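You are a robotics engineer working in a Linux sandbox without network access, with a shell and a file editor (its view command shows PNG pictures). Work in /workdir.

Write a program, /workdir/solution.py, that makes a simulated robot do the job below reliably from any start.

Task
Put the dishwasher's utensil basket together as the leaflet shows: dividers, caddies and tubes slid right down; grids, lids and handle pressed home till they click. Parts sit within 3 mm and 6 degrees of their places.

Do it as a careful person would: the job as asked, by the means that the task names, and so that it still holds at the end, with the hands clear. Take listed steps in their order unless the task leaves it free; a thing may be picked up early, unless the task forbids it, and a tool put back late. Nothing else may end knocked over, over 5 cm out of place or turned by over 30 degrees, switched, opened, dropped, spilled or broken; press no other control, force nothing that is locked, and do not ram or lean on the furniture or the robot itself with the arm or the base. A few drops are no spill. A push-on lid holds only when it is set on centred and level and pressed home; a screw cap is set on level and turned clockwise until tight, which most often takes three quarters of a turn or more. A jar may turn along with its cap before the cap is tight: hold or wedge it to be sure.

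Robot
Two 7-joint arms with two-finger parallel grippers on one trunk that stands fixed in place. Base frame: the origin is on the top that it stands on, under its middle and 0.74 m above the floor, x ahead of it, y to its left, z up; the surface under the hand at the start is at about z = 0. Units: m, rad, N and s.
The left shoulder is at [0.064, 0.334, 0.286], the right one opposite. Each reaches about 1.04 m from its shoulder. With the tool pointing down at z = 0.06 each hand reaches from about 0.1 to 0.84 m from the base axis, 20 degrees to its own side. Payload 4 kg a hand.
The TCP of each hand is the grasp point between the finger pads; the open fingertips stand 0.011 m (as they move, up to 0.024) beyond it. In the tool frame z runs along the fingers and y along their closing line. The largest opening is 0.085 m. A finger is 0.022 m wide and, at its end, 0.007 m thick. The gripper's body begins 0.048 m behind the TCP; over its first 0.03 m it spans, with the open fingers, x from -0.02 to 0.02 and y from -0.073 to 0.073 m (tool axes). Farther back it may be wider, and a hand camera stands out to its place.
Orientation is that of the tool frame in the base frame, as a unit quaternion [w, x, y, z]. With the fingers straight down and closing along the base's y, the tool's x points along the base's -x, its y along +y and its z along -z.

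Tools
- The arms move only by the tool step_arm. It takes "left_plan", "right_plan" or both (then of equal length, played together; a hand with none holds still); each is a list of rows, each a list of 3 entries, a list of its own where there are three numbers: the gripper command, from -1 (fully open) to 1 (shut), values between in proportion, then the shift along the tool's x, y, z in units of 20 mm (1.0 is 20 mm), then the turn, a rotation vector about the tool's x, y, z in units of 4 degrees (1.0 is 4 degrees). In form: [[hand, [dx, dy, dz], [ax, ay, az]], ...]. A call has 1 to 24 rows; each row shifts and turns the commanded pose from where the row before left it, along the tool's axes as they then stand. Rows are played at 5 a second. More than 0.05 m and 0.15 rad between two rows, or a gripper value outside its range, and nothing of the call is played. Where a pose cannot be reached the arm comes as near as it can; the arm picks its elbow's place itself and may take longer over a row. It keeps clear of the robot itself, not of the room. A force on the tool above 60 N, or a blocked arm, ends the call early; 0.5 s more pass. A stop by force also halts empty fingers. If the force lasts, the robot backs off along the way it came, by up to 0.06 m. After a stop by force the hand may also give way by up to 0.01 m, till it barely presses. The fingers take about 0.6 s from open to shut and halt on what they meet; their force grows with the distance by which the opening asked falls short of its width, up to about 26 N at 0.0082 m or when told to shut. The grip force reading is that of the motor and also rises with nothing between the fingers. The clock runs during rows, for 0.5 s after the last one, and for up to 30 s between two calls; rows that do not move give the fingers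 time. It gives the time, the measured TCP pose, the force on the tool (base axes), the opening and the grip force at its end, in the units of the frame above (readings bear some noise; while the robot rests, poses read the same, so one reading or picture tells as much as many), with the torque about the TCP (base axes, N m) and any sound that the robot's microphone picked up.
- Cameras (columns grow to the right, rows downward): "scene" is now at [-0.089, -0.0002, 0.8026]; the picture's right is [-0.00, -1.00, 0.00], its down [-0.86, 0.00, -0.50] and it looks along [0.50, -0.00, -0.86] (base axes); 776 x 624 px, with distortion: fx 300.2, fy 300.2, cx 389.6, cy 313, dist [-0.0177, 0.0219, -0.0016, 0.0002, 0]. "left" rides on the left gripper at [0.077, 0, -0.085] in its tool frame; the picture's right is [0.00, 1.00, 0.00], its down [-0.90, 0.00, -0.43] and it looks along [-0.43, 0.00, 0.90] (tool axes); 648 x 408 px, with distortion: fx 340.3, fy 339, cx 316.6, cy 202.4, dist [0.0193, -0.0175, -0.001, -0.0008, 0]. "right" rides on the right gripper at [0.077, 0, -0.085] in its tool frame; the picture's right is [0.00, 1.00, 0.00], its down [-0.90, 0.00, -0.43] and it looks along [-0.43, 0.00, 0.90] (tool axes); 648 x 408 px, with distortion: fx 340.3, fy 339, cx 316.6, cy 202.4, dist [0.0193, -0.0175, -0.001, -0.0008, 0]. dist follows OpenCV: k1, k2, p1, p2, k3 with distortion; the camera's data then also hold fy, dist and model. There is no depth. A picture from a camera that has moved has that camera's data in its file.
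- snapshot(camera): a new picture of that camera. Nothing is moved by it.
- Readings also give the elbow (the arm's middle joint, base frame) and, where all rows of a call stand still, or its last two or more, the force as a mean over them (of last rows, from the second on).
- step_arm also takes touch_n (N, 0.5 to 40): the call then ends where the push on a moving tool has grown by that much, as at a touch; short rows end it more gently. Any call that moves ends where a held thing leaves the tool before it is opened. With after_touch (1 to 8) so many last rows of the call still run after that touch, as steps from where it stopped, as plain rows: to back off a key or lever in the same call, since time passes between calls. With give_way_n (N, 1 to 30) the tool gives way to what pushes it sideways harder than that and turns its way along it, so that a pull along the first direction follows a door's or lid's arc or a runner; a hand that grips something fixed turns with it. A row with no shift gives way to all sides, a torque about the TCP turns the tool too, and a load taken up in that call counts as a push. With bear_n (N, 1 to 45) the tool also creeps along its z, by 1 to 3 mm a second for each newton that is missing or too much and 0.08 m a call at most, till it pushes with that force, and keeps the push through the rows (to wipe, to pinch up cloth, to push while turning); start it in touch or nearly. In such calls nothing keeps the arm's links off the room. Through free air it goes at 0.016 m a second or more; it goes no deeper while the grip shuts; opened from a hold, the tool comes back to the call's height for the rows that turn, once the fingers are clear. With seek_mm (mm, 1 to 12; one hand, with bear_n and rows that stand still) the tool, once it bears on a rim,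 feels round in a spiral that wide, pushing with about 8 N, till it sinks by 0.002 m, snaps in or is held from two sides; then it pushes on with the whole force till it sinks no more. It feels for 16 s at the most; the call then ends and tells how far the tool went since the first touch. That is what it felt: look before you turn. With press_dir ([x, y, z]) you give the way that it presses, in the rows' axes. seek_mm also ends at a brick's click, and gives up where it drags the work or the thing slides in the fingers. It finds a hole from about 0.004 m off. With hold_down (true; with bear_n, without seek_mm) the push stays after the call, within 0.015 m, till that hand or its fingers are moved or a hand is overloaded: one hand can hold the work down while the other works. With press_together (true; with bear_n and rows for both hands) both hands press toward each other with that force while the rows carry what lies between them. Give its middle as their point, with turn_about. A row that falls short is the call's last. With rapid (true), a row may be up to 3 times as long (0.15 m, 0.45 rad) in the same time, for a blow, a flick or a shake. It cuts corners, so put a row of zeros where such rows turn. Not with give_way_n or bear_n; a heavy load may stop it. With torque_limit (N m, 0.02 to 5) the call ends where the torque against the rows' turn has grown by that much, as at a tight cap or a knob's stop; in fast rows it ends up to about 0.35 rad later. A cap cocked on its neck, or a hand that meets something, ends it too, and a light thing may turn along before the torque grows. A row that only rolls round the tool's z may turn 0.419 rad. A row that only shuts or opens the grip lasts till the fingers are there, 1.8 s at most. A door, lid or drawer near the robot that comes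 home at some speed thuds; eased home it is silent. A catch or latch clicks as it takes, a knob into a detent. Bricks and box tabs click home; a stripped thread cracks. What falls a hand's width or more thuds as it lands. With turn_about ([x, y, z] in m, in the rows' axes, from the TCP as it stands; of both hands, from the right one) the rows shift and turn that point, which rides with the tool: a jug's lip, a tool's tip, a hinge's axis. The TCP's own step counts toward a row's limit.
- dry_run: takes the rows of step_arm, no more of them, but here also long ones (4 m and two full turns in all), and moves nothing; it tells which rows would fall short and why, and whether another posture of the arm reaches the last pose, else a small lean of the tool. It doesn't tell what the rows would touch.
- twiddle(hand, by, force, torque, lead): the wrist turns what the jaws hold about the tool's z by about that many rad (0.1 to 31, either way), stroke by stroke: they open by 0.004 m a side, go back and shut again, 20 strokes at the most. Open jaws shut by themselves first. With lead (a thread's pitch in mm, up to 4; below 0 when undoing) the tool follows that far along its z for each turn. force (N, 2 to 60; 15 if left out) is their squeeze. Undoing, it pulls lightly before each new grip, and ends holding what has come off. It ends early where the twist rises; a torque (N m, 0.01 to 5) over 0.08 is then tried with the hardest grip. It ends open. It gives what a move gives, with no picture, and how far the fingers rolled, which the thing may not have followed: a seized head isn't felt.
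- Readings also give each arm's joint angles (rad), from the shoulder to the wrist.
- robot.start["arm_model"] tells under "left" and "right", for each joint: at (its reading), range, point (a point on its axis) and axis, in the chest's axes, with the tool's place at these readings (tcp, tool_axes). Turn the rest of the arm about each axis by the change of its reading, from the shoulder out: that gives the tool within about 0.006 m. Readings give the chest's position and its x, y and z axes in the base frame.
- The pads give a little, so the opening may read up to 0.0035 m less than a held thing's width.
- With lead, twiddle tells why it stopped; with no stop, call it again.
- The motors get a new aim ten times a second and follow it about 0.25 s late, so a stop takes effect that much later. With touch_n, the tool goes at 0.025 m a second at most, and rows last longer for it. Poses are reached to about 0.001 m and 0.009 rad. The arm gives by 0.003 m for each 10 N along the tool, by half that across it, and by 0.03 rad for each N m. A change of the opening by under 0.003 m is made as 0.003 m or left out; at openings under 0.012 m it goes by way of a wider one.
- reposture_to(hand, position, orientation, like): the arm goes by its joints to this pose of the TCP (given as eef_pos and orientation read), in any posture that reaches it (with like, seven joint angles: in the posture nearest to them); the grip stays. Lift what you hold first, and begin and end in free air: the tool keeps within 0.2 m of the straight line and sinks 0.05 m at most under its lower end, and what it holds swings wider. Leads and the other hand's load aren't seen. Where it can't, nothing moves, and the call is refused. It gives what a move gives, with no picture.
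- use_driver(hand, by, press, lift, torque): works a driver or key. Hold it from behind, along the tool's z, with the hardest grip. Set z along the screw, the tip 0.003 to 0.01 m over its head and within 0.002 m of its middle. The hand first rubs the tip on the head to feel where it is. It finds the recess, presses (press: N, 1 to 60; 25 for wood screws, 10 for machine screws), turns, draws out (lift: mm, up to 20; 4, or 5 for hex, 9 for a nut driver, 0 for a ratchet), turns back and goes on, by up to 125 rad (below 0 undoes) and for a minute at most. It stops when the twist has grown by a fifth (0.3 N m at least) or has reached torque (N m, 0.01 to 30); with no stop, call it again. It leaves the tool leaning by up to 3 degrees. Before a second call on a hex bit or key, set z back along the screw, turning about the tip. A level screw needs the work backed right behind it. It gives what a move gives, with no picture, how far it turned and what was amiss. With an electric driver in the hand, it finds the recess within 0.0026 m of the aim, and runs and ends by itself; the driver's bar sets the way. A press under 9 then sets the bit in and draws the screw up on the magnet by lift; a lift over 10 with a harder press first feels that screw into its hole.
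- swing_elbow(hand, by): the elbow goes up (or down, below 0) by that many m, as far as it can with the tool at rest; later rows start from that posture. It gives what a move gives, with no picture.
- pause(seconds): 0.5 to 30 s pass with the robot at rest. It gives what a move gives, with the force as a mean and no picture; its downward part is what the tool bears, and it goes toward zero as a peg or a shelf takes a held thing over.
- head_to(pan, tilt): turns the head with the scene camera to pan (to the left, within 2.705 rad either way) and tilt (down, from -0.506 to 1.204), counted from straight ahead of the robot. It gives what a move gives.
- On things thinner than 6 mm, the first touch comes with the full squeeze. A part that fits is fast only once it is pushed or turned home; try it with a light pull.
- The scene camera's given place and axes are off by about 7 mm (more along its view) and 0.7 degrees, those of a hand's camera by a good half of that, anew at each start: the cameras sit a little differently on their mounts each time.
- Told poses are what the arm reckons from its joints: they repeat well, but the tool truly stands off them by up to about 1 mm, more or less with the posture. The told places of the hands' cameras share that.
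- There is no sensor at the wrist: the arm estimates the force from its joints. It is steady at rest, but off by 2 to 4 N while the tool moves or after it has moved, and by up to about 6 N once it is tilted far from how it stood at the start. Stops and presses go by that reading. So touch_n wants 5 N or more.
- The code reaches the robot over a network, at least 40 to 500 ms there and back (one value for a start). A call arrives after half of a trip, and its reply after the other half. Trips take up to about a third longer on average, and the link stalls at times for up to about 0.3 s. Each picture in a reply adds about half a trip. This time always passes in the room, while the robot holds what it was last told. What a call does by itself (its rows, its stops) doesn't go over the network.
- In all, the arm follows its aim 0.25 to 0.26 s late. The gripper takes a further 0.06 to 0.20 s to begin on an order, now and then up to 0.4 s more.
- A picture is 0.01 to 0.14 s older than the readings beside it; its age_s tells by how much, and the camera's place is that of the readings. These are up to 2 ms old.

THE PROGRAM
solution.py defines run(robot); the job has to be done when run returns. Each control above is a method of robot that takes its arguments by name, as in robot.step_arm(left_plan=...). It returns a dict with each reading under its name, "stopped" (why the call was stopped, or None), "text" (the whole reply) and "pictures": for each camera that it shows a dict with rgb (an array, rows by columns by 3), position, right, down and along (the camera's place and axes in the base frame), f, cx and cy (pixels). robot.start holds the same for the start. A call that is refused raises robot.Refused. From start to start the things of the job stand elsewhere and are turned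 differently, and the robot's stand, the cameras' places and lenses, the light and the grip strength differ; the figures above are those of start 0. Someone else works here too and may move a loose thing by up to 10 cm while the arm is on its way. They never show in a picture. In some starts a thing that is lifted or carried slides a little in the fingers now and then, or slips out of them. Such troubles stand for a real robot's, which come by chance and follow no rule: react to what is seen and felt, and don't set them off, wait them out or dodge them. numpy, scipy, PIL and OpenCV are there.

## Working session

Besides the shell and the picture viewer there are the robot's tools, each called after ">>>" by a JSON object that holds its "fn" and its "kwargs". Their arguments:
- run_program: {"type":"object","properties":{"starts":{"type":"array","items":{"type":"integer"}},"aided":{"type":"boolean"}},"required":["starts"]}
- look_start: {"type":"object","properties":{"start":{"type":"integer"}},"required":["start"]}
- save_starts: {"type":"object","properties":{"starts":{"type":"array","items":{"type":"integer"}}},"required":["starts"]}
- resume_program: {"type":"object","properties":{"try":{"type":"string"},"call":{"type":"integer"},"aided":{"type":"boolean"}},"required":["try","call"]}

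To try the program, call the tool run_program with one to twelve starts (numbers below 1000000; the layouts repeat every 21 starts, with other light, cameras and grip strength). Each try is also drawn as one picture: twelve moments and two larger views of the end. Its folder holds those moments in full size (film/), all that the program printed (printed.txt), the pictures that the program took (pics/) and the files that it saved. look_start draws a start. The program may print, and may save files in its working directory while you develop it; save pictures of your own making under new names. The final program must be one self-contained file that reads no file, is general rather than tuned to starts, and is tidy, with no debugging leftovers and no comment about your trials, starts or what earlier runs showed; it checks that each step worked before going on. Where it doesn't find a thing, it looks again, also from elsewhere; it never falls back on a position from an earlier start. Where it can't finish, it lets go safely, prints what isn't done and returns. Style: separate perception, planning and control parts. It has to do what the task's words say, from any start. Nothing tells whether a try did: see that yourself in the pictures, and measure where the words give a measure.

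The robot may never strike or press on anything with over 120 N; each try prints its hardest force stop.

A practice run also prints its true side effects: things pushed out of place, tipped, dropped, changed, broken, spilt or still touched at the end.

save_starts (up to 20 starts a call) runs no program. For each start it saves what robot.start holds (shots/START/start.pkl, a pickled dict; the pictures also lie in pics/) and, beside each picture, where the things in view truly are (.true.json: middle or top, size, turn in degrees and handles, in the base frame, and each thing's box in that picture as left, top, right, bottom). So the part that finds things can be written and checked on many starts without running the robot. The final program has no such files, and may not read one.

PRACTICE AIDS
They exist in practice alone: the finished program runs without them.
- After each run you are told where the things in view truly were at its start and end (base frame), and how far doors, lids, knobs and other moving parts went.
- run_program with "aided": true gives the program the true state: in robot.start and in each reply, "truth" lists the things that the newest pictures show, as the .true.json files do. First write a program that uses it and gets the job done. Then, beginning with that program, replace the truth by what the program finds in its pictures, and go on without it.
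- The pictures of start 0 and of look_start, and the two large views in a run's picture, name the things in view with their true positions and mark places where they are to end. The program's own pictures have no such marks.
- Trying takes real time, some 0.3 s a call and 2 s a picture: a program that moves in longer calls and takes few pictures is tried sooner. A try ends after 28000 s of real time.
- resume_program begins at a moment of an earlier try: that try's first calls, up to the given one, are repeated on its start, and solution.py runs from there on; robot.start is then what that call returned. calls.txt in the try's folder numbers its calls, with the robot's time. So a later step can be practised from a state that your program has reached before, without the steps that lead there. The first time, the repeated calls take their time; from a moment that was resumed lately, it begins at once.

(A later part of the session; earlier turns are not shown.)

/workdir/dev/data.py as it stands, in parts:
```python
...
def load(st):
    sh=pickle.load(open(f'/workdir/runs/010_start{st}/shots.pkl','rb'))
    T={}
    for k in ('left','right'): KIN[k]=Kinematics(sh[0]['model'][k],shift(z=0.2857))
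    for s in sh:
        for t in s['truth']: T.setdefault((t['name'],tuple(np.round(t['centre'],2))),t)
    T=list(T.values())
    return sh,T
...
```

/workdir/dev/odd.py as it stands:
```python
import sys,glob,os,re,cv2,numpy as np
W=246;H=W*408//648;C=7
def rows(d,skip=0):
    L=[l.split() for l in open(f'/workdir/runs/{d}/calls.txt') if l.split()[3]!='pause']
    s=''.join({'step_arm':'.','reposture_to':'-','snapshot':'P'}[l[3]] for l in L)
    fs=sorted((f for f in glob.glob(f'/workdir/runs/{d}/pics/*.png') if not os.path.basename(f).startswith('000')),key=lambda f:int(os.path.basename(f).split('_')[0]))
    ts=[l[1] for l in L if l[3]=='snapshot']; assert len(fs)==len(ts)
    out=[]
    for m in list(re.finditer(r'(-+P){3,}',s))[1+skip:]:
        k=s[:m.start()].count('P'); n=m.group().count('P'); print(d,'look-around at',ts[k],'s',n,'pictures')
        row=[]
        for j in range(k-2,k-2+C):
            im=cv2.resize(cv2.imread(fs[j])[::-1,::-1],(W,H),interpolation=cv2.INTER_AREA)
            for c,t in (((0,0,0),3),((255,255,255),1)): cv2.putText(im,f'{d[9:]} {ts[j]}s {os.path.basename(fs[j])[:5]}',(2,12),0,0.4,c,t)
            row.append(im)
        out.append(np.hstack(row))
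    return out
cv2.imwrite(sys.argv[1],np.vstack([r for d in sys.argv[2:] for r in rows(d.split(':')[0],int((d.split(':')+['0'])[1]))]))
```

```bash
cd /workdir; python3 - <<'E'
import json,glob,os,numpy as np
def show(d,lo,hi):
    L=[l.split() for l in open(f'runs/{d}/calls.txt')]
    fs=sorted((f for f in glob.glob(f'runs/{d}/pics/*.png') if not os.path.basename(f).startswith('000')),key=lambda f:int(os.path.basename(f).split('_')[0]))
    k=0;out=''
    for l in L:
        t=float(l[1]); s=''
        if l[3]=='snapshot':
            f=fs[k];k+=1; j=json.load(open(f[:-4]+'.json')); p=np.array(j['position'])
            s=f" P[{t:.0f}s {os.path.basename(f)[:5]} {p[0]:.2f},{p[1]:.2f},{p[2]:.2f}] "
        elif l[3]=='step_arm': s='.'
        elif l[3]=='reposture_to': s='-'
        if lo<t<hi: out+=s
    print('==',d);print(out)
for d,lo,hi in (('063_start69',715,860),('056_start48',640,860),('062_start61',640,800),('053_start40',600,820),('062_start64',650,810),('053_start43',620,840)):
    show(d,lo,hi)
E
for d in runs/062_start57 runs/062_start65 runs/063_start66 runs/063_start71; do stat -c '%y %n' $d/solution.py $d/printed.txt; done
```

```text
== 063_start69
... P[720s 401_l 0.46,0.07,0.21]  P[722s 403_r 0.25,-0.12,0.24] ---..-. P[741s 413_l 0.20,0.37,0.23] .....--- P[782s 424_r 0.36,-0.07,0.32] - P[788s 427_r 0.40,0.15,0.32] - P[794s 430_r 0.18,0.19,0.32] - P[801s 433_r 0.14,-0.03,0.32] --.-. P[840s 441_l 0.28,0.00,0.20] .....--
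== 056_start48
.----- P[657s 382_l 0.47,0.07,0.28]  P[658s 384_r 0.25,-0.12,0.24] . P[664s 387_l 0.47,0.07,0.21]  P[665s 389_r 0.25,-0.12,0.24] . P[668s 392_l 0.46,0.07,0.21]  P[670s 394_r 0.25,-0.12,0.24] . P[673s 397_l 0.46,0.07,0.21]  P[674s 399_r 0.25,-0.12,0.24] ..... P[689s 407_l 0.46,0.07,0.21]  P[690s 409_r 0.25,-0.12,0.24] --..-. P[707s 417_l 0.21,0.37,0.23] .....-. P[739s 427_l 0.23,0.03,0.19] ......-. P[761s 437_l 0.27,-0.02,0.20] .....---- P[782s 449_l 0.46,0.19,0.28]  P[783s 451_r 0.24,0.11,0.24] . P[789s 454_l 0.46,0.19,0.22]  P[790s 456_r 0.24,0.11,0.24] . P[794s 459_l 0.46,0.19,0.22]  P[795s 461_r 0.24,0.11,0.24] ..... P[809s 468_l 0.46,0.19,0.22]  P[811s 470_r 0.24,0.11,0.24] .--.-. P[836s 479_r 0.36,-0.26,0.17] .....-.
== 062_start61
... P[646s 395_l 0.44,0.08,0.21]  P[647s 397_r 0.21,-0.07,0.24] --..--. P[666s 406_l 0.20,0.33,0.23] .....-..-- P[714s 420_r 0.21,-0.10,0.32] - P[718s 423_r 0.33,-0.07,0.32] - P[724s 426_r 0.36,0.15,0.32] - P[728s 429_r 0.26,0.21,0.32] --.-. P[775s 437_l 0.25,-0.00,0.20] .....--- P[795s 447_l 0.43,0.20,0.28]  P[796s 449_r 0.26,0.05,0.24] 
== 053_start40
.....--- P[628s 306_r 0.43,0.13,0.26]  P[630s 308_l 0.21,0.16,0.27] . P[635s 311_r 0.43,0.13,0.23]  P[637s 313_l 0.21,0.16,0.27] . P[640s 316_r 0.43,0.13,0.23]  P[642s 318_l 0.21,0.16,0.27] ........... P[662s 332_r 0.43,0.13,0.27]  P[664s 334_l 0.21,0.16,0.27] -.-. P[683s 340_l 0.24,-0.34,0.17] .....-.-- P[708s 352_l 0.43,0.13,0.26]  P[710s 354_r 0.26,0.01,0.27] . P[715s 357_l 0.43,0.13,0.23]  P[716s 359_r 0.26,0.01,0.27] . P[720s 362_l 0.43,0.13,0.23]  P[722s 364_r 0.26,0.01,0.27] ......... P[740s 376_l 0.43,0.13,0.27]  P[741s 378_r 0.26,0.01,0.27] --.----. P[766s 389_l 0.33,0.56,0.21] .....------ P[796s 402_l 0.44,0.07,0.28]  P[798s 404_r 0.21,-0.08,0.24] . P[804s 407_l 0.44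,0.07,0.21]  P[806s 410_r 0.21,-0.08,0.24] . P[810s 413_l 0.44,0.07,0.21]  P[812s 415_r 0.21,-0.08,0.24] ..
== 062_start64
... P[656s 379_l 0.45,0.00,0.21]  P[657s 381_r 0.20,-0.12,0.24] .--.---. P[687s 391_r 0.24,0.25,0.21] .....-...- P[721s 404_r 0.35,-0.10,0.32] - P[727s 408_r 0.39,0.12,0.32] - P[732s 411_r 0.18,0.16,0.32] - P[739s 414_r 0.14,-0.06,0.32] -.-. P[789s 421_l 0.19,0.03,0.20] .....--
== 053_start43
.-- P[631s 352_l 0.45,0.06,0.26]  P[632s 354_r 0.27,-0.04,0.27] . P[636s 357_l 0.45,0.06,0.23]  P[637s 359_r 0.27,-0.04,0.27] . P[640s 363_l 0.45,0.06,0.23]  P[641s 365_r 0.27,-0.04,0.27] .......... P[658s 377_l 0.45,0.06,0.27]  P[659s 379_r 0.27,-0.04,0.27] --.--. P[677s 388_l 0.35,0.50,0.21] .....----- P[706s 400_l 0.45,-0.00,0.28]  P[707s 402_r 0.20,-0.12,0.24] . P[713s 406_l 0.45,-0.01,0.21]  P[714s 408_r 0.20,-0.12,0.24] . P[717s 411_l 0.45,-0.00,0.21]  P[719s 413_r 0.20,-0.12,0.24] ..... P[733s 420_l 0.45,-0.00,0.21]  P[734s 422_r 0.20,-0.12,0.24] .--.--. P[764s 432_r 0.24,0.25,0.21] .....-. P[790s 441_r 0.27,0.11,0.17] .....-.-. P[817s 453_l 0.19,0.03,0.21] .....-.-- P[840s 465_l 0.45,0.12,0.28] 
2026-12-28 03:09:27.909886742 +0000 runs/062_start57/solution.py
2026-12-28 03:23:45.368107023 +0000 runs/062_start57/printed.txt
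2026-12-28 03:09:38.391232707 +0000 runs/062_start65/solution.py
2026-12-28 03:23:23.890399313 +0000 runs/062_start65/printed.txt
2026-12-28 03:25:23.696527582 +0000 runs/063_start66/solution.py
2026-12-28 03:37:41.053990143 +0000 runs/063_start66/printed.txt
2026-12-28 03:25:23.979127656 +0000 runs/063_start71/solution.py
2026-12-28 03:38:27.110331647 +0000 runs/063_start71/printed.txt
```

```bash
cd /workdir; ls runs | sed 's/.*start//' | sort -n | uniq | tr '\n' ' '; echo; ls shots | sort -n | tr '\n' ' '; echo
```

```text
0 1 2 3 4 5 6 7 8 9 10 11 12 13 14 15 16 17 18 19 20 21 22 23 24 25 26 27 28 29 30 31 32 33 34 35 36 37 38 39 40 41 42 43 44 45 46 47 48 49 50 51 52 53 54 55 56 57 58 59 60 61 62 63 64 65 66 67 68 69 70 71 79 83 100 101 102 103 104 105 106 107 108 109 110 111 112 113 114 115 116 117 118 119 120 121 122 123 124 125 126 127 128 129 130 131 132 133 134 135 136 137 1067 1092 1102 1110 1119 1124 
0 1 2 3 4 5 6 7 8 9 10 11 12 13 14 15 16 17 18 19 1008 1009 1010 1011 1012 1013 1014 1015 1016 1017 1018 1019 1020 1021 1022 1023 1024 1025 1026 1027 1029 1030 1031 1032 1033 1034 1035 1036 1037 1038 1039 1040 1041 1042 1043 1044 1045 1046 1047 1048 1050 1051 1052 1053 1054 1055 1056 1057 1058 1059 1060 1061 1062 1063 1064 1065 1066 1067 1068 1069 1071 1072 1073 1074 1075 1076 1077 1078 1079 1080 1081 1082 1083 1084 1085 1086 1087 1088 1089 1090 1092 1093 1094 1095 1096 1097 1098 1099 1100 1101 1102 1103 1104 1105 1106 1107 1108 1109 1110 1111 1113 1114 1115 1116 1117 1118 1119 1120 1121 1122 1123 1124 1125 1126 1127 1128 1129 1130 1131 1132 
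```

>>> {"fn": "run_program", "kwargs": {"starts": [72,73,74,82,85,90], "aided": false}}

```text
start 72: the program ran to its end; ended at 1296 s after 661 calls; force stops 0; side effects: none; picture: runs/064_start72/film.png
truly, at the start (base frame, m): utensil basket middle [0.438, 0.193, 0.05], turned 87.0 degrees; basket divider middle [0.4, 0.525, 0.052], turned -90.0 degrees; side caddy middle [0.291, 0.517, 0.039], turned -23.0 degrees; chopstick tube middle [0.456, -0.14, 0.044], turned -180.0 degrees; basket divider middle [0.4, 0.45, 0.052], turned -90.0 degrees; side caddy middle [0.301, 0.417, 0.039], turned 130.0 degrees; chopstick tube middle [0.456, -0.22, 0.044], turned -180.0 degrees; caddy lid middle [0.36, -0.18, 0.017], turned -90.0 degrees; fork grid middle [0.245, -0.102, 0.017], turned -90.0 degrees; spoon grid middle [0.245, -0.18, 0.017], turned -90.0 degrees; caddy lid middle [0.36, -0.258, 0.017], turned -90.0 degrees; fork grid middle [0.245, -0.258, 0.017], turned -90.0 degrees; spoon grid middle [0.37, -0.102, 0.017], turned -90.0 degrees; basket handle middle [0.4, 0.374, 0.082], turned -90.0 degrees; utensil basket leaflet middle [0.625, 0.153, 0.133], turned -87.0 degrees; grid tray middle [0.34, -0.18, 0.006], turned -90.0 degrees
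truly, at the end (base frame, m): utensil basket middle [0.431, 0.157, 0.05], turned 86.0 degrees; basket divider middle [0.423, 0.105, 0.052], turned -94.0 degrees; side caddy middle [0.437, 0.288, 0.035], turned 85.0 degrees; chopstick tube middle [0.485, 0.101, 0.04], turned -4.0 degrees; basket divider middle [0.431, 0.209, 0.052], turned -94.0 degrees; side caddy middle [0.418, 0.027, 0.035], turned -94.0 degrees; chopstick tube middle [0.492, 0.205, 0.04], turned -4.0 degrees; caddy lid middle [0.418, 0.024, 0.075], turned -94.0 degrees; fork grid middle [0.421, 0.08, 0.105], turned -94.0 degrees; spoon grid middle [0.429, 0.184, 0.105], turned 86.0 degrees; caddy lid middle [0.438, 0.292, 0.075], turned -95.0 degrees; fork grid middle [0.433, 0.235, 0.105], turned 85.0 degrees; spoon grid middle [0.425, 0.132, 0.105], turned -94.0 degrees; basket handle middle [0.427, 0.158, 0.082], turned -94.0 degrees; checked napkin middle [0.13, -0.519, 0.017], its own corners [[0.077, -0.516, 0.025], [0.139, -0.607, 0.003], [0.106, -0.561, 0.032], [0.07, -0.408, 0.003]], 19% lying open; divider tray middle [0.34, 0.45, 0.012], turned -90.0 degrees
The basket is put together.

start 73: the program ran to its end; ended at 1206 s after 605 calls; force stops 0; side effects: none; picture: runs/064_start73/film.png
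truly, at the start (base frame, m): utensil basket middle [0.457, 0.091, 0.05], turned 93.0 degrees; basket divider middle [0.392, 0.521, 0.052], turned -94.0 degrees; side caddy middle [0.259, 0.528, 0.039], turned 152.0 degrees; chopstick tube middle [0.456, -0.14, 0.044], turned -180.0 degrees; basket divider middle [0.387, 0.446, 0.052], turned -94.0 degrees; side caddy middle [0.27, 0.377, 0.039], turned -47.0 degrees; chopstick tube middle [0.456, -0.22, 0.044], turned -180.0 degrees; caddy lid middle [0.36, -0.18, 0.017], turned -90.0 degrees; fork grid middle [0.081, -0.12, 0.013], turned 11.0 degrees; spoon grid middle [0.245, -0.18, 0.017], turned -90.0 degrees; caddy lid middle [0.36, -0.258, 0.017], turned -90.0 degrees; fork grid middle [0.245, -0.258, 0.017], turned -90.0 degrees; spoon grid middle [0.37, -0.102, 0.017], turned -90.0 degrees; basket handle middle [0.382, 0.37, 0.082], turned -94.0 degrees; utensil basket leaflet middle [0.627, 0.167, 0.133], turned -90.0 degrees; grid tray middle [0.34, -0.18, 0.006], turned -90.0 degrees
truly, at the end (base frame, m): utensil basket middle [0.434, 0.111, 0.05], turned 92.0 degrees; basket divider middle [0.433, 0.058, 0.052], turned -88.0 degrees; side caddy middle [0.427, 0.241, 0.035], turned 92.0 degrees; chopstick tube middle [0.494, 0.06, 0.04], turned 1.0 degrees; basket divider middle [0.429, 0.162, 0.052], turned 92.0 degrees; side caddy middle [0.435, -0.02, 0.035], turned -88.0 degrees; chopstick tube middle [0.491, 0.164, 0.04], turned 2.0 degrees; caddy lid middle [0.436, -0.024, 0.075], turned 92.0 degrees; fork grid middle [0.433, 0.032, 0.105], turned -88.0 degrees; spoon grid middle [0.432, 0.084, 0.105], turned 92.0 degrees; caddy lid middle [0.427, 0.245, 0.075], turned -88.0 degrees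; fork grid middle [0.428, 0.188, 0.105], turned 92.0 degrees; spoon grid middle [0.43, 0.136, 0.105], turned 92.0 degrees; basket handle middle [0.431, 0.11, 0.082], turned 92.0 degrees; checked napkin middle [0.13, -0.519, 0.017], its own corners [[0.077, -0.516, 0.025], [0.139, -0.607, 0.003], [0.106, -0.561, 0.032], [0.07, -0.408, 0.003]], 19% lying open; divider tray middle [0.327, 0.45, 0.012], turned -94.0 degrees
The basket is put together.

start 74: the program ran to its end; ended at 1220 s after 640 calls; force stops 0; side effects: none; picture: runs/064_start74/film.png
truly, at the start (base frame, m): utensil basket middle [0.42, 0.09, 0.05], turned -103.0 degrees; basket divider middle [0.404, 0.475, 0.052], turned -91.0 degrees; side caddy middle [0.241, 0.457, 0.039], turned -87.0 degrees; chopstick tube middle [0.456, -0.19, 0.044], turned -180.0 degrees; basket divider middle [0.402, 0.4, 0.052], turned -91.0 degrees; side caddy middle [0.252, 0.348, 0.039], turned -1.0 degrees; chopstick tube middle [0.456, -0.27, 0.044], turned -180.0 degrees; caddy lid middle [0.36, -0.23, 0.017], turned -90.0 degrees; fork grid middle [0.27, -0.138, 0.017], turned 160.0 degrees; spoon grid middle [0.245, -0.23, 0.017], turned -90.0 degrees; caddy lid middle [0.36, -0.308, 0.017], turned -90.0 degrees; fork grid middle [0.245, -0.308, 0.017], turned -90.0 degrees; spoon grid middle [0.37, -0.152, 0.017], turned -90.0 degrees; basket handle middle [0.4, 0.323, 0.082], turned -91.0 degrees; utensil basket leaflet middle [0.631, 0.064, 0.133], turned -87.0 degrees; grid tray middle [0.34, -0.23, 0.006], turned -90.0 degrees
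truly, at the end (base frame, m): utensil basket middle [0.417, 0.091, 0.05], turned -104.0 degrees; basket divider middle [0.432, 0.14, 0.052], turned 76.0 degrees; side caddy middle [0.389, -0.037, 0.035], turned -104.0 degrees; chopstick tube middle [0.349, 0.054, 0.04], turned 166.0 degrees; basket divider middle [0.408, 0.039, 0.052], turned 76.0 degrees; side caddy middle [0.451, 0.217, 0.035], turned 76.0 degrees; chopstick tube middle [0.373, 0.156, 0.04], turned 166.0 degrees; caddy lid middle [0.452, 0.221, 0.075], turned -104.0 degrees; fork grid middle [0.402, 0.014, 0.105], turned 76.0 degrees; spoon grid middle [0.426, 0.115, 0.105], turned -104.0 degrees; caddy lid middle [0.389, -0.04, 0.075], turned -104.0 degrees; fork grid middle [0.439, 0.166, 0.105], turned 76.0 degrees; spoon grid middle [0.414, 0.065, 0.105], turned 76.0 degrees; basket handle middle [0.42, 0.09, 0.082], turned -104.0 degrees; checked napkin middle [0.13, -0.569, 0.017], its own corners [[0.077, -0.566, 0.025], [0.139, -0.657, 0.003], [0.106, -0.611, 0.032], [0.07, -0.458, 0.003]], 19% lying open; divider tray middle [0.342, 0.401, 0.012], turned -91.0 degrees
The basket is put together.

start 82: the program ran to its end; ended at 1335 s after 634 calls; force stops 0; side effects: none; picture: runs/064_start82/film.png
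truly, at the start (base frame, m): utensil basket middle [0.429, 0.133, 0.05], turned -84.0 degrees; basket divider middle [0.398, 0.521, 0.052], turned -87.0 degrees; side caddy middle [0.294, 0.5, 0.039], turned -118.0 degrees; chopstick tube middle [0.456, -0.14, 0.044], turned -180.0 degrees; basket divider middle [0.402, 0.446, 0.052], turned -87.0 degrees; side caddy middle [0.222, 0.354, 0.039], turned 88.0 degrees; chopstick tube middle [0.456, -0.22, 0.044], turned -180.0 degrees; caddy lid middle [0.36, -0.18, 0.017], turned -90.0 degrees; fork grid middle [0.245, -0.102, 0.017], turned -90.0 degrees; spoon grid middle [0.245, -0.18, 0.017], turned -90.0 degrees; caddy lid middle [0.36, -0.258, 0.017], turned -90.0 degrees; fork grid middle [0.245, -0.258, 0.017], turned -90.0 degrees; spoon grid middle [0.37, -0.102, 0.017], turned -90.0 degrees; basket handle middle [0.405, 0.37, 0.082], turned -87.0 degrees; utensil basket leaflet middle [0.628, 0.164, 0.133], turned -88.0 degrees; grid tray middle [0.34, -0.18, 0.006], turned -90.0 degrees
truly, at the end (base frame, m): utensil basket middle [0.427, 0.133, 0.05], turned -84.0 degrees; basket divider middle [0.425, 0.186, 0.052], turned -84.0 degrees; side caddy middle [0.445, 0.004, 0.035], turned -84.0 degrees; chopstick tube middle [0.376, 0.076, 0.04], turned -174.0 degrees; basket divider middle [0.437, 0.082, 0.052], turned 96.0 degrees; side caddy middle [0.417, 0.264, 0.035], turned 96.0 degrees; chopstick tube middle [0.364, 0.179, 0.04], turned -174.0 degrees; caddy lid middle [0.417, 0.267, 0.075], turned -84.0 degrees; fork grid middle [0.439, 0.056, 0.105], turned 96.0 degrees; spoon grid middle [0.428, 0.16, 0.105], turned 96.0 degrees; caddy lid middle [0.445, 0.0, 0.075], turned 96.0 degrees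; fork grid middle [0.422, 0.211, 0.105], turned -84.0 degrees; spoon grid middle [0.433, 0.108, 0.105], turned 96.0 degrees; basket handle middle [0.431, 0.134, 0.082], turned 96.0 degrees; checked napkin middle [0.13, -0.519, 0.017], its own corners [[0.077, -0.516, 0.025], [0.139, -0.607, 0.003], [0.106, -0.561, 0.032], [0.07, -0.408, 0.003]], 19% lying open; divider tray middle [0.342, 0.443, 0.012], turned -87.0 degrees
The basket is put together.

start 85: the program ran to its end; ended at 1258 s after 685 calls; force stops 0; side effects: none; picture: runs/064_start85/film.png
truly, at the start (base frame, m): utensil basket middle [0.448, 0.058, 0.05], turned -92.0 degrees; basket divider middle [0.4, 0.475, 0.052], turned -90.0 degrees; side caddy middle [0.277, 0.484, 0.039], turned -168.0 degrees; chopstick tube middle [0.456, -0.19, 0.044], turned -180.0 degrees; basket divider middle [0.4, 0.4, 0.052], turned -90.0 degrees; side caddy middle [0.246, 0.329, 0.039], turned 176.0 degrees; chopstick tube middle [0.456, -0.27, 0.044], turned -180.0 degrees; caddy lid middle [0.36, -0.23, 0.017], turned -90.0 degrees; fork grid middle [0.245, -0.152, 0.017], turned -90.0 degrees; spoon grid middle [0.148, -0.248, 0.013], turned 175.0 degrees; caddy lid middle [0.36, -0.308, 0.017], turned -90.0 degrees; fork grid middle [0.245, -0.308, 0.017], turned -90.0 degrees; spoon grid middle [0.37, -0.152, 0.017], turned -90.0 degrees; basket handle middle [0.4, 0.324, 0.082], turned -90.0 degrees; utensil basket leaflet middle [0.626, 0.105, 0.133], turned -87.0 degrees; grid tray middle [0.34, -0.23, 0.006], turned -90.0 degrees
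truly, at the end (base frame, m): utensil basket middle [0.451, 0.067, 0.05], turned -93.0 degrees; basket divider middle [0.452, 0.015, 0.052], turned -93.0 degrees; side caddy middle [0.448, -0.063, 0.035], turned -93.0 degrees; chopstick tube middle [0.391, 0.018, 0.04], turned 177.0 degrees; basket divider middle [0.457, 0.119, 0.052], turned -93.0 degrees; side caddy middle [0.46, 0.198, 0.035], turned 87.0 degrees; chopstick tube middle [0.395, 0.122, 0.04], turned 177.0 degrees; caddy lid middle [0.461, 0.202, 0.075], turned -93.0 degrees; fork grid middle [0.451, -0.011, 0.105], turned -93.0 degrees; spoon grid middle [0.455, 0.093, 0.105], turned -93.0 degrees; caddy lid middle [0.448, -0.067, 0.075], turned -93.0 degrees; fork grid middle [0.458, 0.145, 0.105], turned 87.0 degrees; spoon grid middle [0.453, 0.041, 0.105], turned 87.0 degrees; basket handle middle [0.454, 0.067, 0.082], turned -93.0 degrees; checked napkin middle [0.13, -0.569, 0.017], its own corners [[0.077, -0.566, 0.025], [0.139, -0.657, 0.003], [0.106, -0.611, 0.032], [0.07, -0.458, 0.003]], 19% lying open; divider tray middle [0.34, 0.4, 0.012], turned -90.0 degrees
The basket is put together.

start 90: the program ran to its end; ended at 1240 s after 645 calls; force stops 0; side effects: none; picture: runs/064_start90/film.png
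truly, at the start (base frame, m): utensil basket middle [0.457, 0.126, 0.05], turned -88.0 degrees; basket divider middle [0.417, 0.51, 0.052], turned -95.0 degrees; side caddy middle [0.268, 0.503, 0.039], turned -5.0 degrees; chopstick tube middle [0.456, -0.14, 0.044], turned -180.0 degrees; basket divider middle [0.411, 0.436, 0.052], turned -95.0 degrees; side caddy middle [0.225, 0.387, 0.039], turned 71.0 degrees; chopstick tube middle [0.456, -0.22, 0.044], turned -180.0 degrees; caddy lid middle [0.36, -0.18, 0.017], turned -90.0 degrees; fork grid middle [0.245, -0.102, 0.017], turned -90.0 degrees; spoon grid middle [0.245, -0.18, 0.017], turned -90.0 degrees; caddy lid middle [0.36, -0.258, 0.017], turned -90.0 degrees; fork grid middle [0.245, -0.258, 0.017], turned -90.0 degrees; spoon grid middle [0.37, -0.102, 0.017], turned -90.0 degrees; basket handle middle [0.405, 0.36, 0.082], turned -95.0 degrees; utensil basket leaflet middle [0.64, 0.135, 0.133], turned -90.0 degrees; grid tray middle [0.34, -0.18, 0.006], turned -90.0 degrees
truly, at the end (base frame, m): utensil basket middle [0.454, 0.124, 0.05], turned -87.0 degrees; basket divider middle [0.455, 0.176, 0.052], turned 93.0 degrees; side caddy middle [0.466, -0.007, 0.035], turned -87.0 degrees; chopstick tube middle [0.4, 0.069, 0.04], turned -178.0 degrees; basket divider middle [0.461, 0.072, 0.052], turned -87.0 degrees; side caddy middle [0.452, 0.254, 0.035], turned 93.0 degrees; chopstick tube middle [0.394, 0.173, 0.04], turned -177.0 degrees; caddy lid middle [0.466, -0.01, 0.075], turned -87.0 degrees; fork grid middle [0.462, 0.046, 0.105], turned -87.0 degrees; spoon grid middle [0.457, 0.15, 0.105], turned 93.0 degrees; caddy lid middle [0.451, 0.258, 0.075], turned -87.0 degrees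; fork grid middle [0.454, 0.202, 0.105], turned -87.0 degrees; spoon grid middle [0.459, 0.098, 0.105], turned -87.0 degrees; basket handle middle [0.458, 0.124, 0.082], turned -87.0 degrees; checked napkin middle [0.13, -0.519, 0.017], its own corners [[0.077, -0.516, 0.025], [0.139, -0.607, 0.003], [0.106, -0.561, 0.032], [0.07, -0.408, 0.003]], 19% lying open; divider tray middle [0.351, 0.439, 0.012], turned -95.0 degrees
The basket is put together.
```

```bash
cd /workdir; python3 dev/check.py <<'E'
72: utensil basket middle [0.431, 0.157, 0.05], turned 86.0 degrees; basket divider middle [0.423, 0.105, 0.052], turned -94.0 degrees; side caddy middle [0.437, 0.288, 0.035], turned 85.0 degrees; chopstick tube middle [0.485, 0.101, 0.04], turned -4.0 degrees; basket divider middle [0.431, 0.209, 0.052], turned -94.0 degrees; side caddy middle [0.418, 0.027, 0.035], turned -94.0 degrees; chopstick tube middle [0.492, 0.205, 0.04], turned -4.0 degrees; caddy lid middle [0.418, 0.024, 0.075], turned -94.0 degrees; fork grid middle [0.421, 0.08, 0.105], turned -94.0 degrees; spoon grid middle [0.429, 0.184, 0.105], turned 86.0 degrees; caddy lid middle [0.438, 0.292, 0.075], turned -95.0 degrees; fork grid middle [0.433, 0.235, 0.105], turned 85.0 degrees; spoon grid middle [0.425, 0.132, 0.105], turned -94.0 degrees; basket handle middle [0.427, 0.158, 0.082], turned -94.0 degrees
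73: utensil basket middle [0.434, 0.111, 0.05], turned 92.0 degrees; basket divider middle [0.433, 0.058, 0.052], turned -88.0 degrees; side caddy middle [0.427, 0.241, 0.035], turned 92.0 degrees; chopstick tube middle [0.494, 0.06, 0.04], turned 1.0 degrees; basket divider middle [0.429, 0.162, 0.052], turned 92.0 degrees; side caddy middle [0.435, -0.02, 0.035], turned -88.0 degrees; chopstick tube middle [0.491, 0.164, 0.04], turned 2.0 degrees; caddy lid middle [0.436, -0.024, 0.075], turned 92.0 degrees; fork grid middle [0.433, 0.032, 0.105], turned -88.0 degrees; spoon grid middle [0.432, 0.084, 0.105], turned 92.0 degrees; caddy lid middle [0.427, 0.245, 0.075], turned -88.0 degrees; fork grid middle [0.428, 0.188, 0.105], turned 92.0 degrees; spoon grid middle [0.43, 0.136, 0.105], turned 92.0 degrees; basket handle middle [0.431, 0.11, 0.082], turned 92.0 degrees
74: utensil basket middle [0.417, 0.091, 0.05], turned -104.0 degrees; basket divider middle [0.432, 0.14, 0.052], turned 76.0 degrees; side caddy middle [0.389, -0.037, 0.035], turned -104.0 degrees; chopstick tube middle [0.349, 0.054, 0.04], turned 166.0 degrees; basket divider middle [0.408, 0.039, 0.052], turned 76.0 degrees; side caddy middle [0.451, 0.217, 0.035], turned 76.0 degrees; chopstick tube middle [0.373, 0.156, 0.04], turned 166.0 degrees; caddy lid middle [0.452, 0.221, 0.075], turned -104.0 degrees; fork grid middle [0.402, 0.014, 0.105], turned 76.0 degrees; spoon grid middle [0.426, 0.115, 0.105], turned -104.0 degrees; caddy lid middle [0.389, -0.04, 0.075], turned -104.0 degrees; fork grid middle [0.439, 0.166, 0.105], turned 76.0 degrees; spoon grid middle [0.414, 0.065, 0.105], turned 76.0 degrees; basket handle middle [0.42, 0.09, 0.082], turned -104.0 degrees
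82: utensil basket middle [0.427, 0.133, 0.05], turned -84.0 degrees; basket divider middle [0.425, 0.186, 0.052], turned -84.0 degrees; side caddy middle [0.445, 0.004, 0.035], turned -84.0 degrees; chopstick tube middle [0.376, 0.076, 0.04], turned -174.0 degrees; basket divider middle [0.437, 0.082, 0.052], turned 96.0 degrees; side caddy middle [0.417, 0.264, 0.035], turned 96.0 degrees; chopstick tube middle [0.364, 0.179, 0.04], turned -174.0 degrees; caddy lid middle [0.417, 0.267, 0.075], turned -84.0 degrees; fork grid middle [0.439, 0.056, 0.105], turned 96.0 degrees; spoon grid middle [0.428, 0.16, 0.105], turned 96.0 degrees; caddy lid middle [0.445, 0.0, 0.075], turned 96.0 degrees; fork grid middle [0.422, 0.211, 0.105], turned -84.0 degrees; spoon grid middle [0.433, 0.108, 0.105], turned 96.0 degrees; basket handle middle [0.431, 0.134, 0.082], turned 96.0 degrees
85: utensil basket middle [0.451, 0.067, 0.05], turned -93.0 degrees; basket divider middle [0.452, 0.015, 0.052], turned -93.0 degrees; side caddy middle [0.448, -0.063, 0.035], turned -93.0 degrees; chopstick tube middle [0.391, 0.018, 0.04], turned 177.0 degrees; basket divider middle [0.457, 0.119, 0.052], turned -93.0 degrees; side caddy middle [0.46, 0.198, 0.035], turned 87.0 degrees; chopstick tube middle [0.395, 0.122, 0.04], turned 177.0 degrees; caddy lid middle [0.461, 0.202, 0.075], turned -93.0 degrees; fork grid middle [0.451, -0.011, 0.105], turned -93.0 degrees; spoon grid middle [0.455, 0.093, 0.105], turned -93.0 degrees; caddy lid middle [0.448, -0.067, 0.075], turned -93.0 degrees; fork grid middle [0.458, 0.145, 0.105], turned 87.0 degrees; spoon grid middle [0.453, 0.041, 0.105], turned 87.0 degrees; basket handle middle [0.454, 0.067, 0.082], turned -93.0 degrees
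90: utensil basket middle [0.454, 0.124, 0.05], turned -87.0 degrees; basket divider middle [0.455, 0.176, 0.052], turned 93.0 degrees; side caddy middle [0.466, -0.007, 0.035], turned -87.0 degrees; chopstick tube middle [0.4, 0.069, 0.04], turned -178.0 degrees; basket divider middle [0.461, 0.072, 0.052], turned -87.0 degrees; side caddy middle [0.452, 0.254, 0.035], turned 93.0 degrees; chopstick tube middle [0.394, 0.173, 0.04], turned -177.0 degrees; caddy lid middle [0.466, -0.01, 0.075], turned -87.0 degrees; fork grid middle [0.462, 0.046, 0.105], turned -87.0 degrees; spoon grid middle [0.457, 0.15, 0.105], turned 93.0 degrees; caddy lid middle [0.451, 0.258, 0.075], turned -87.0 degrees; fork grid middle [0.454, 0.202, 0.105], turned -87.0 degrees; spoon grid middle [0.459, 0.098, 0.105], turned -87.0 degrees; basket handle middle [0.458, 0.124, 0.082], turned -87.0 degrees
E
rm -f /tmp/c.png; python3 dev/odd.py /tmp/c.png 064_start72 064_start73 064_start74 064_start82 064_start85 064_start90 2>&1 | tail -12; ls -la /tmp/c.png; cmp solution.py dev/clean_v19.py && echo same
```

```text
72: 13 of 13 seats; worst 1.3 mm (caddy lid), 1 deg
73: 13 of 13 seats; worst 1.4 mm (side caddy), 1 deg
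74: 13 of 13 seats; worst 1.2 mm (caddy lid), 0 deg
82: 13 of 13 seats; worst 1.6 mm (chopstick tube), 0 deg
85: 13 of 13 seats; worst 1.5 mm (side caddy), 0 deg
90: 13 of 13 seats; worst 1.6 mm (side caddy), 1 deg
064_start74 look-around at 733.1 s 4 pictures
064_start85 look-around at 527.6 s 4 pictures
-rw-r--r-- 1 agent agent 882524 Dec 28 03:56 /tmp/c.png
same
```

View /tmp/c.png

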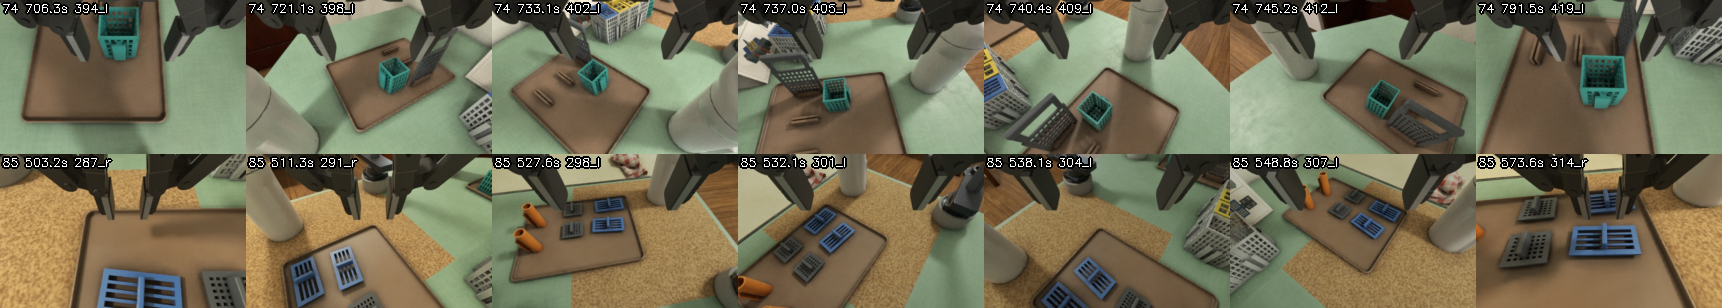

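```bash
cd /workdir; python3 - <<'E'
import json,glob,os,numpy as np
def show(d,lo,hi):
    L=[l.split() for l in open(f'runs/{d}/calls.txt')]
    fs=sorted((f for f in glob.glob(f'runs/{d}/pics/*.png') if not os.path.basename(f).startswith('000')),key=lambda f:int(os.path.basename(f).split('_')[0]))
    k=0;out=''
    for l in L:
        t=float(l[1]); s=''
        if l[3]=='snapshot':
            f=fs[k];k+=1; j=json.load(open(f[:-4]+'.json')); p=np.array(j['position'])
            s=f" P[{t:.0f}s {os.path.basename(f)[:5]} {p[0]:.2f},{p[1]:.2f},{p[2]:.2f}] "
        elif l[3]=='step_arm': s='.'
        elif l[3]=='reposture_to': s='-'
        if lo<t<hi: out+=s
    print('==',d);print(out)
for d,lo,hi in (('064_start74',660,830),('064_start85',460,620)):
    show(d,lo,hi)
E
```

```text
== 064_start74
. P[662s 373_r 0.39,-0.03,0.23]  P[663s 375_l 0.20,0.08,0.28] ..... P[677s 383_r 0.40,-0.03,0.24]  P[679s 385_l 0.20,0.08,0.28] .-.--. P[706s 394_l 0.20,0.35,0.22] .- P[721s 398_l 0.16,0.20,0.28] .- P[733s 402_l 0.16,0.48,0.32] - P[737s 405_l 0.28,0.50,0.32] - P[740s 409_l 0.38,0.44,0.32] - P[745s 412_l 0.34,0.22,0.32] .--. P[792s 419_l 0.25,0.37,0.21] .....----.- P[824s 432_l 0.44,0.15,0.28]  P[826s 434_r 0.59,-0.01,0.24] 
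== 064_start85
.......... P[476s 278_l 0.46,0.19,0.26]  P[477s 280_r 0.23,0.10,0.31] -.-. P[503s 287_r 0.24,-0.23,0.17] .- P[511s 291_r 0.39,-0.24,0.26] -.-- P[528s 298_l 0.27,-0.00,0.32] - P[532s 301_l 0.37,-0.06,0.32] - P[538s 304_l 0.33,-0.28,0.32] - P[549s 307_l 0.16,-0.03,0.32] ---. P[574s 314_r 0.27,-0.13,0.15] .....---- P[595s 326_r 0.45,0.09,0.24]  P[596s 328_l 0.24,0.13,0.27] . P[600s 331_r 0.45,0.09,0.21]  P[602s 333_l 0.24,0.13,0.27] . P[604s 336_r 0.45,0.09,0.21]  P[606s 338_l 0.24,0.13,0.27] .........
```

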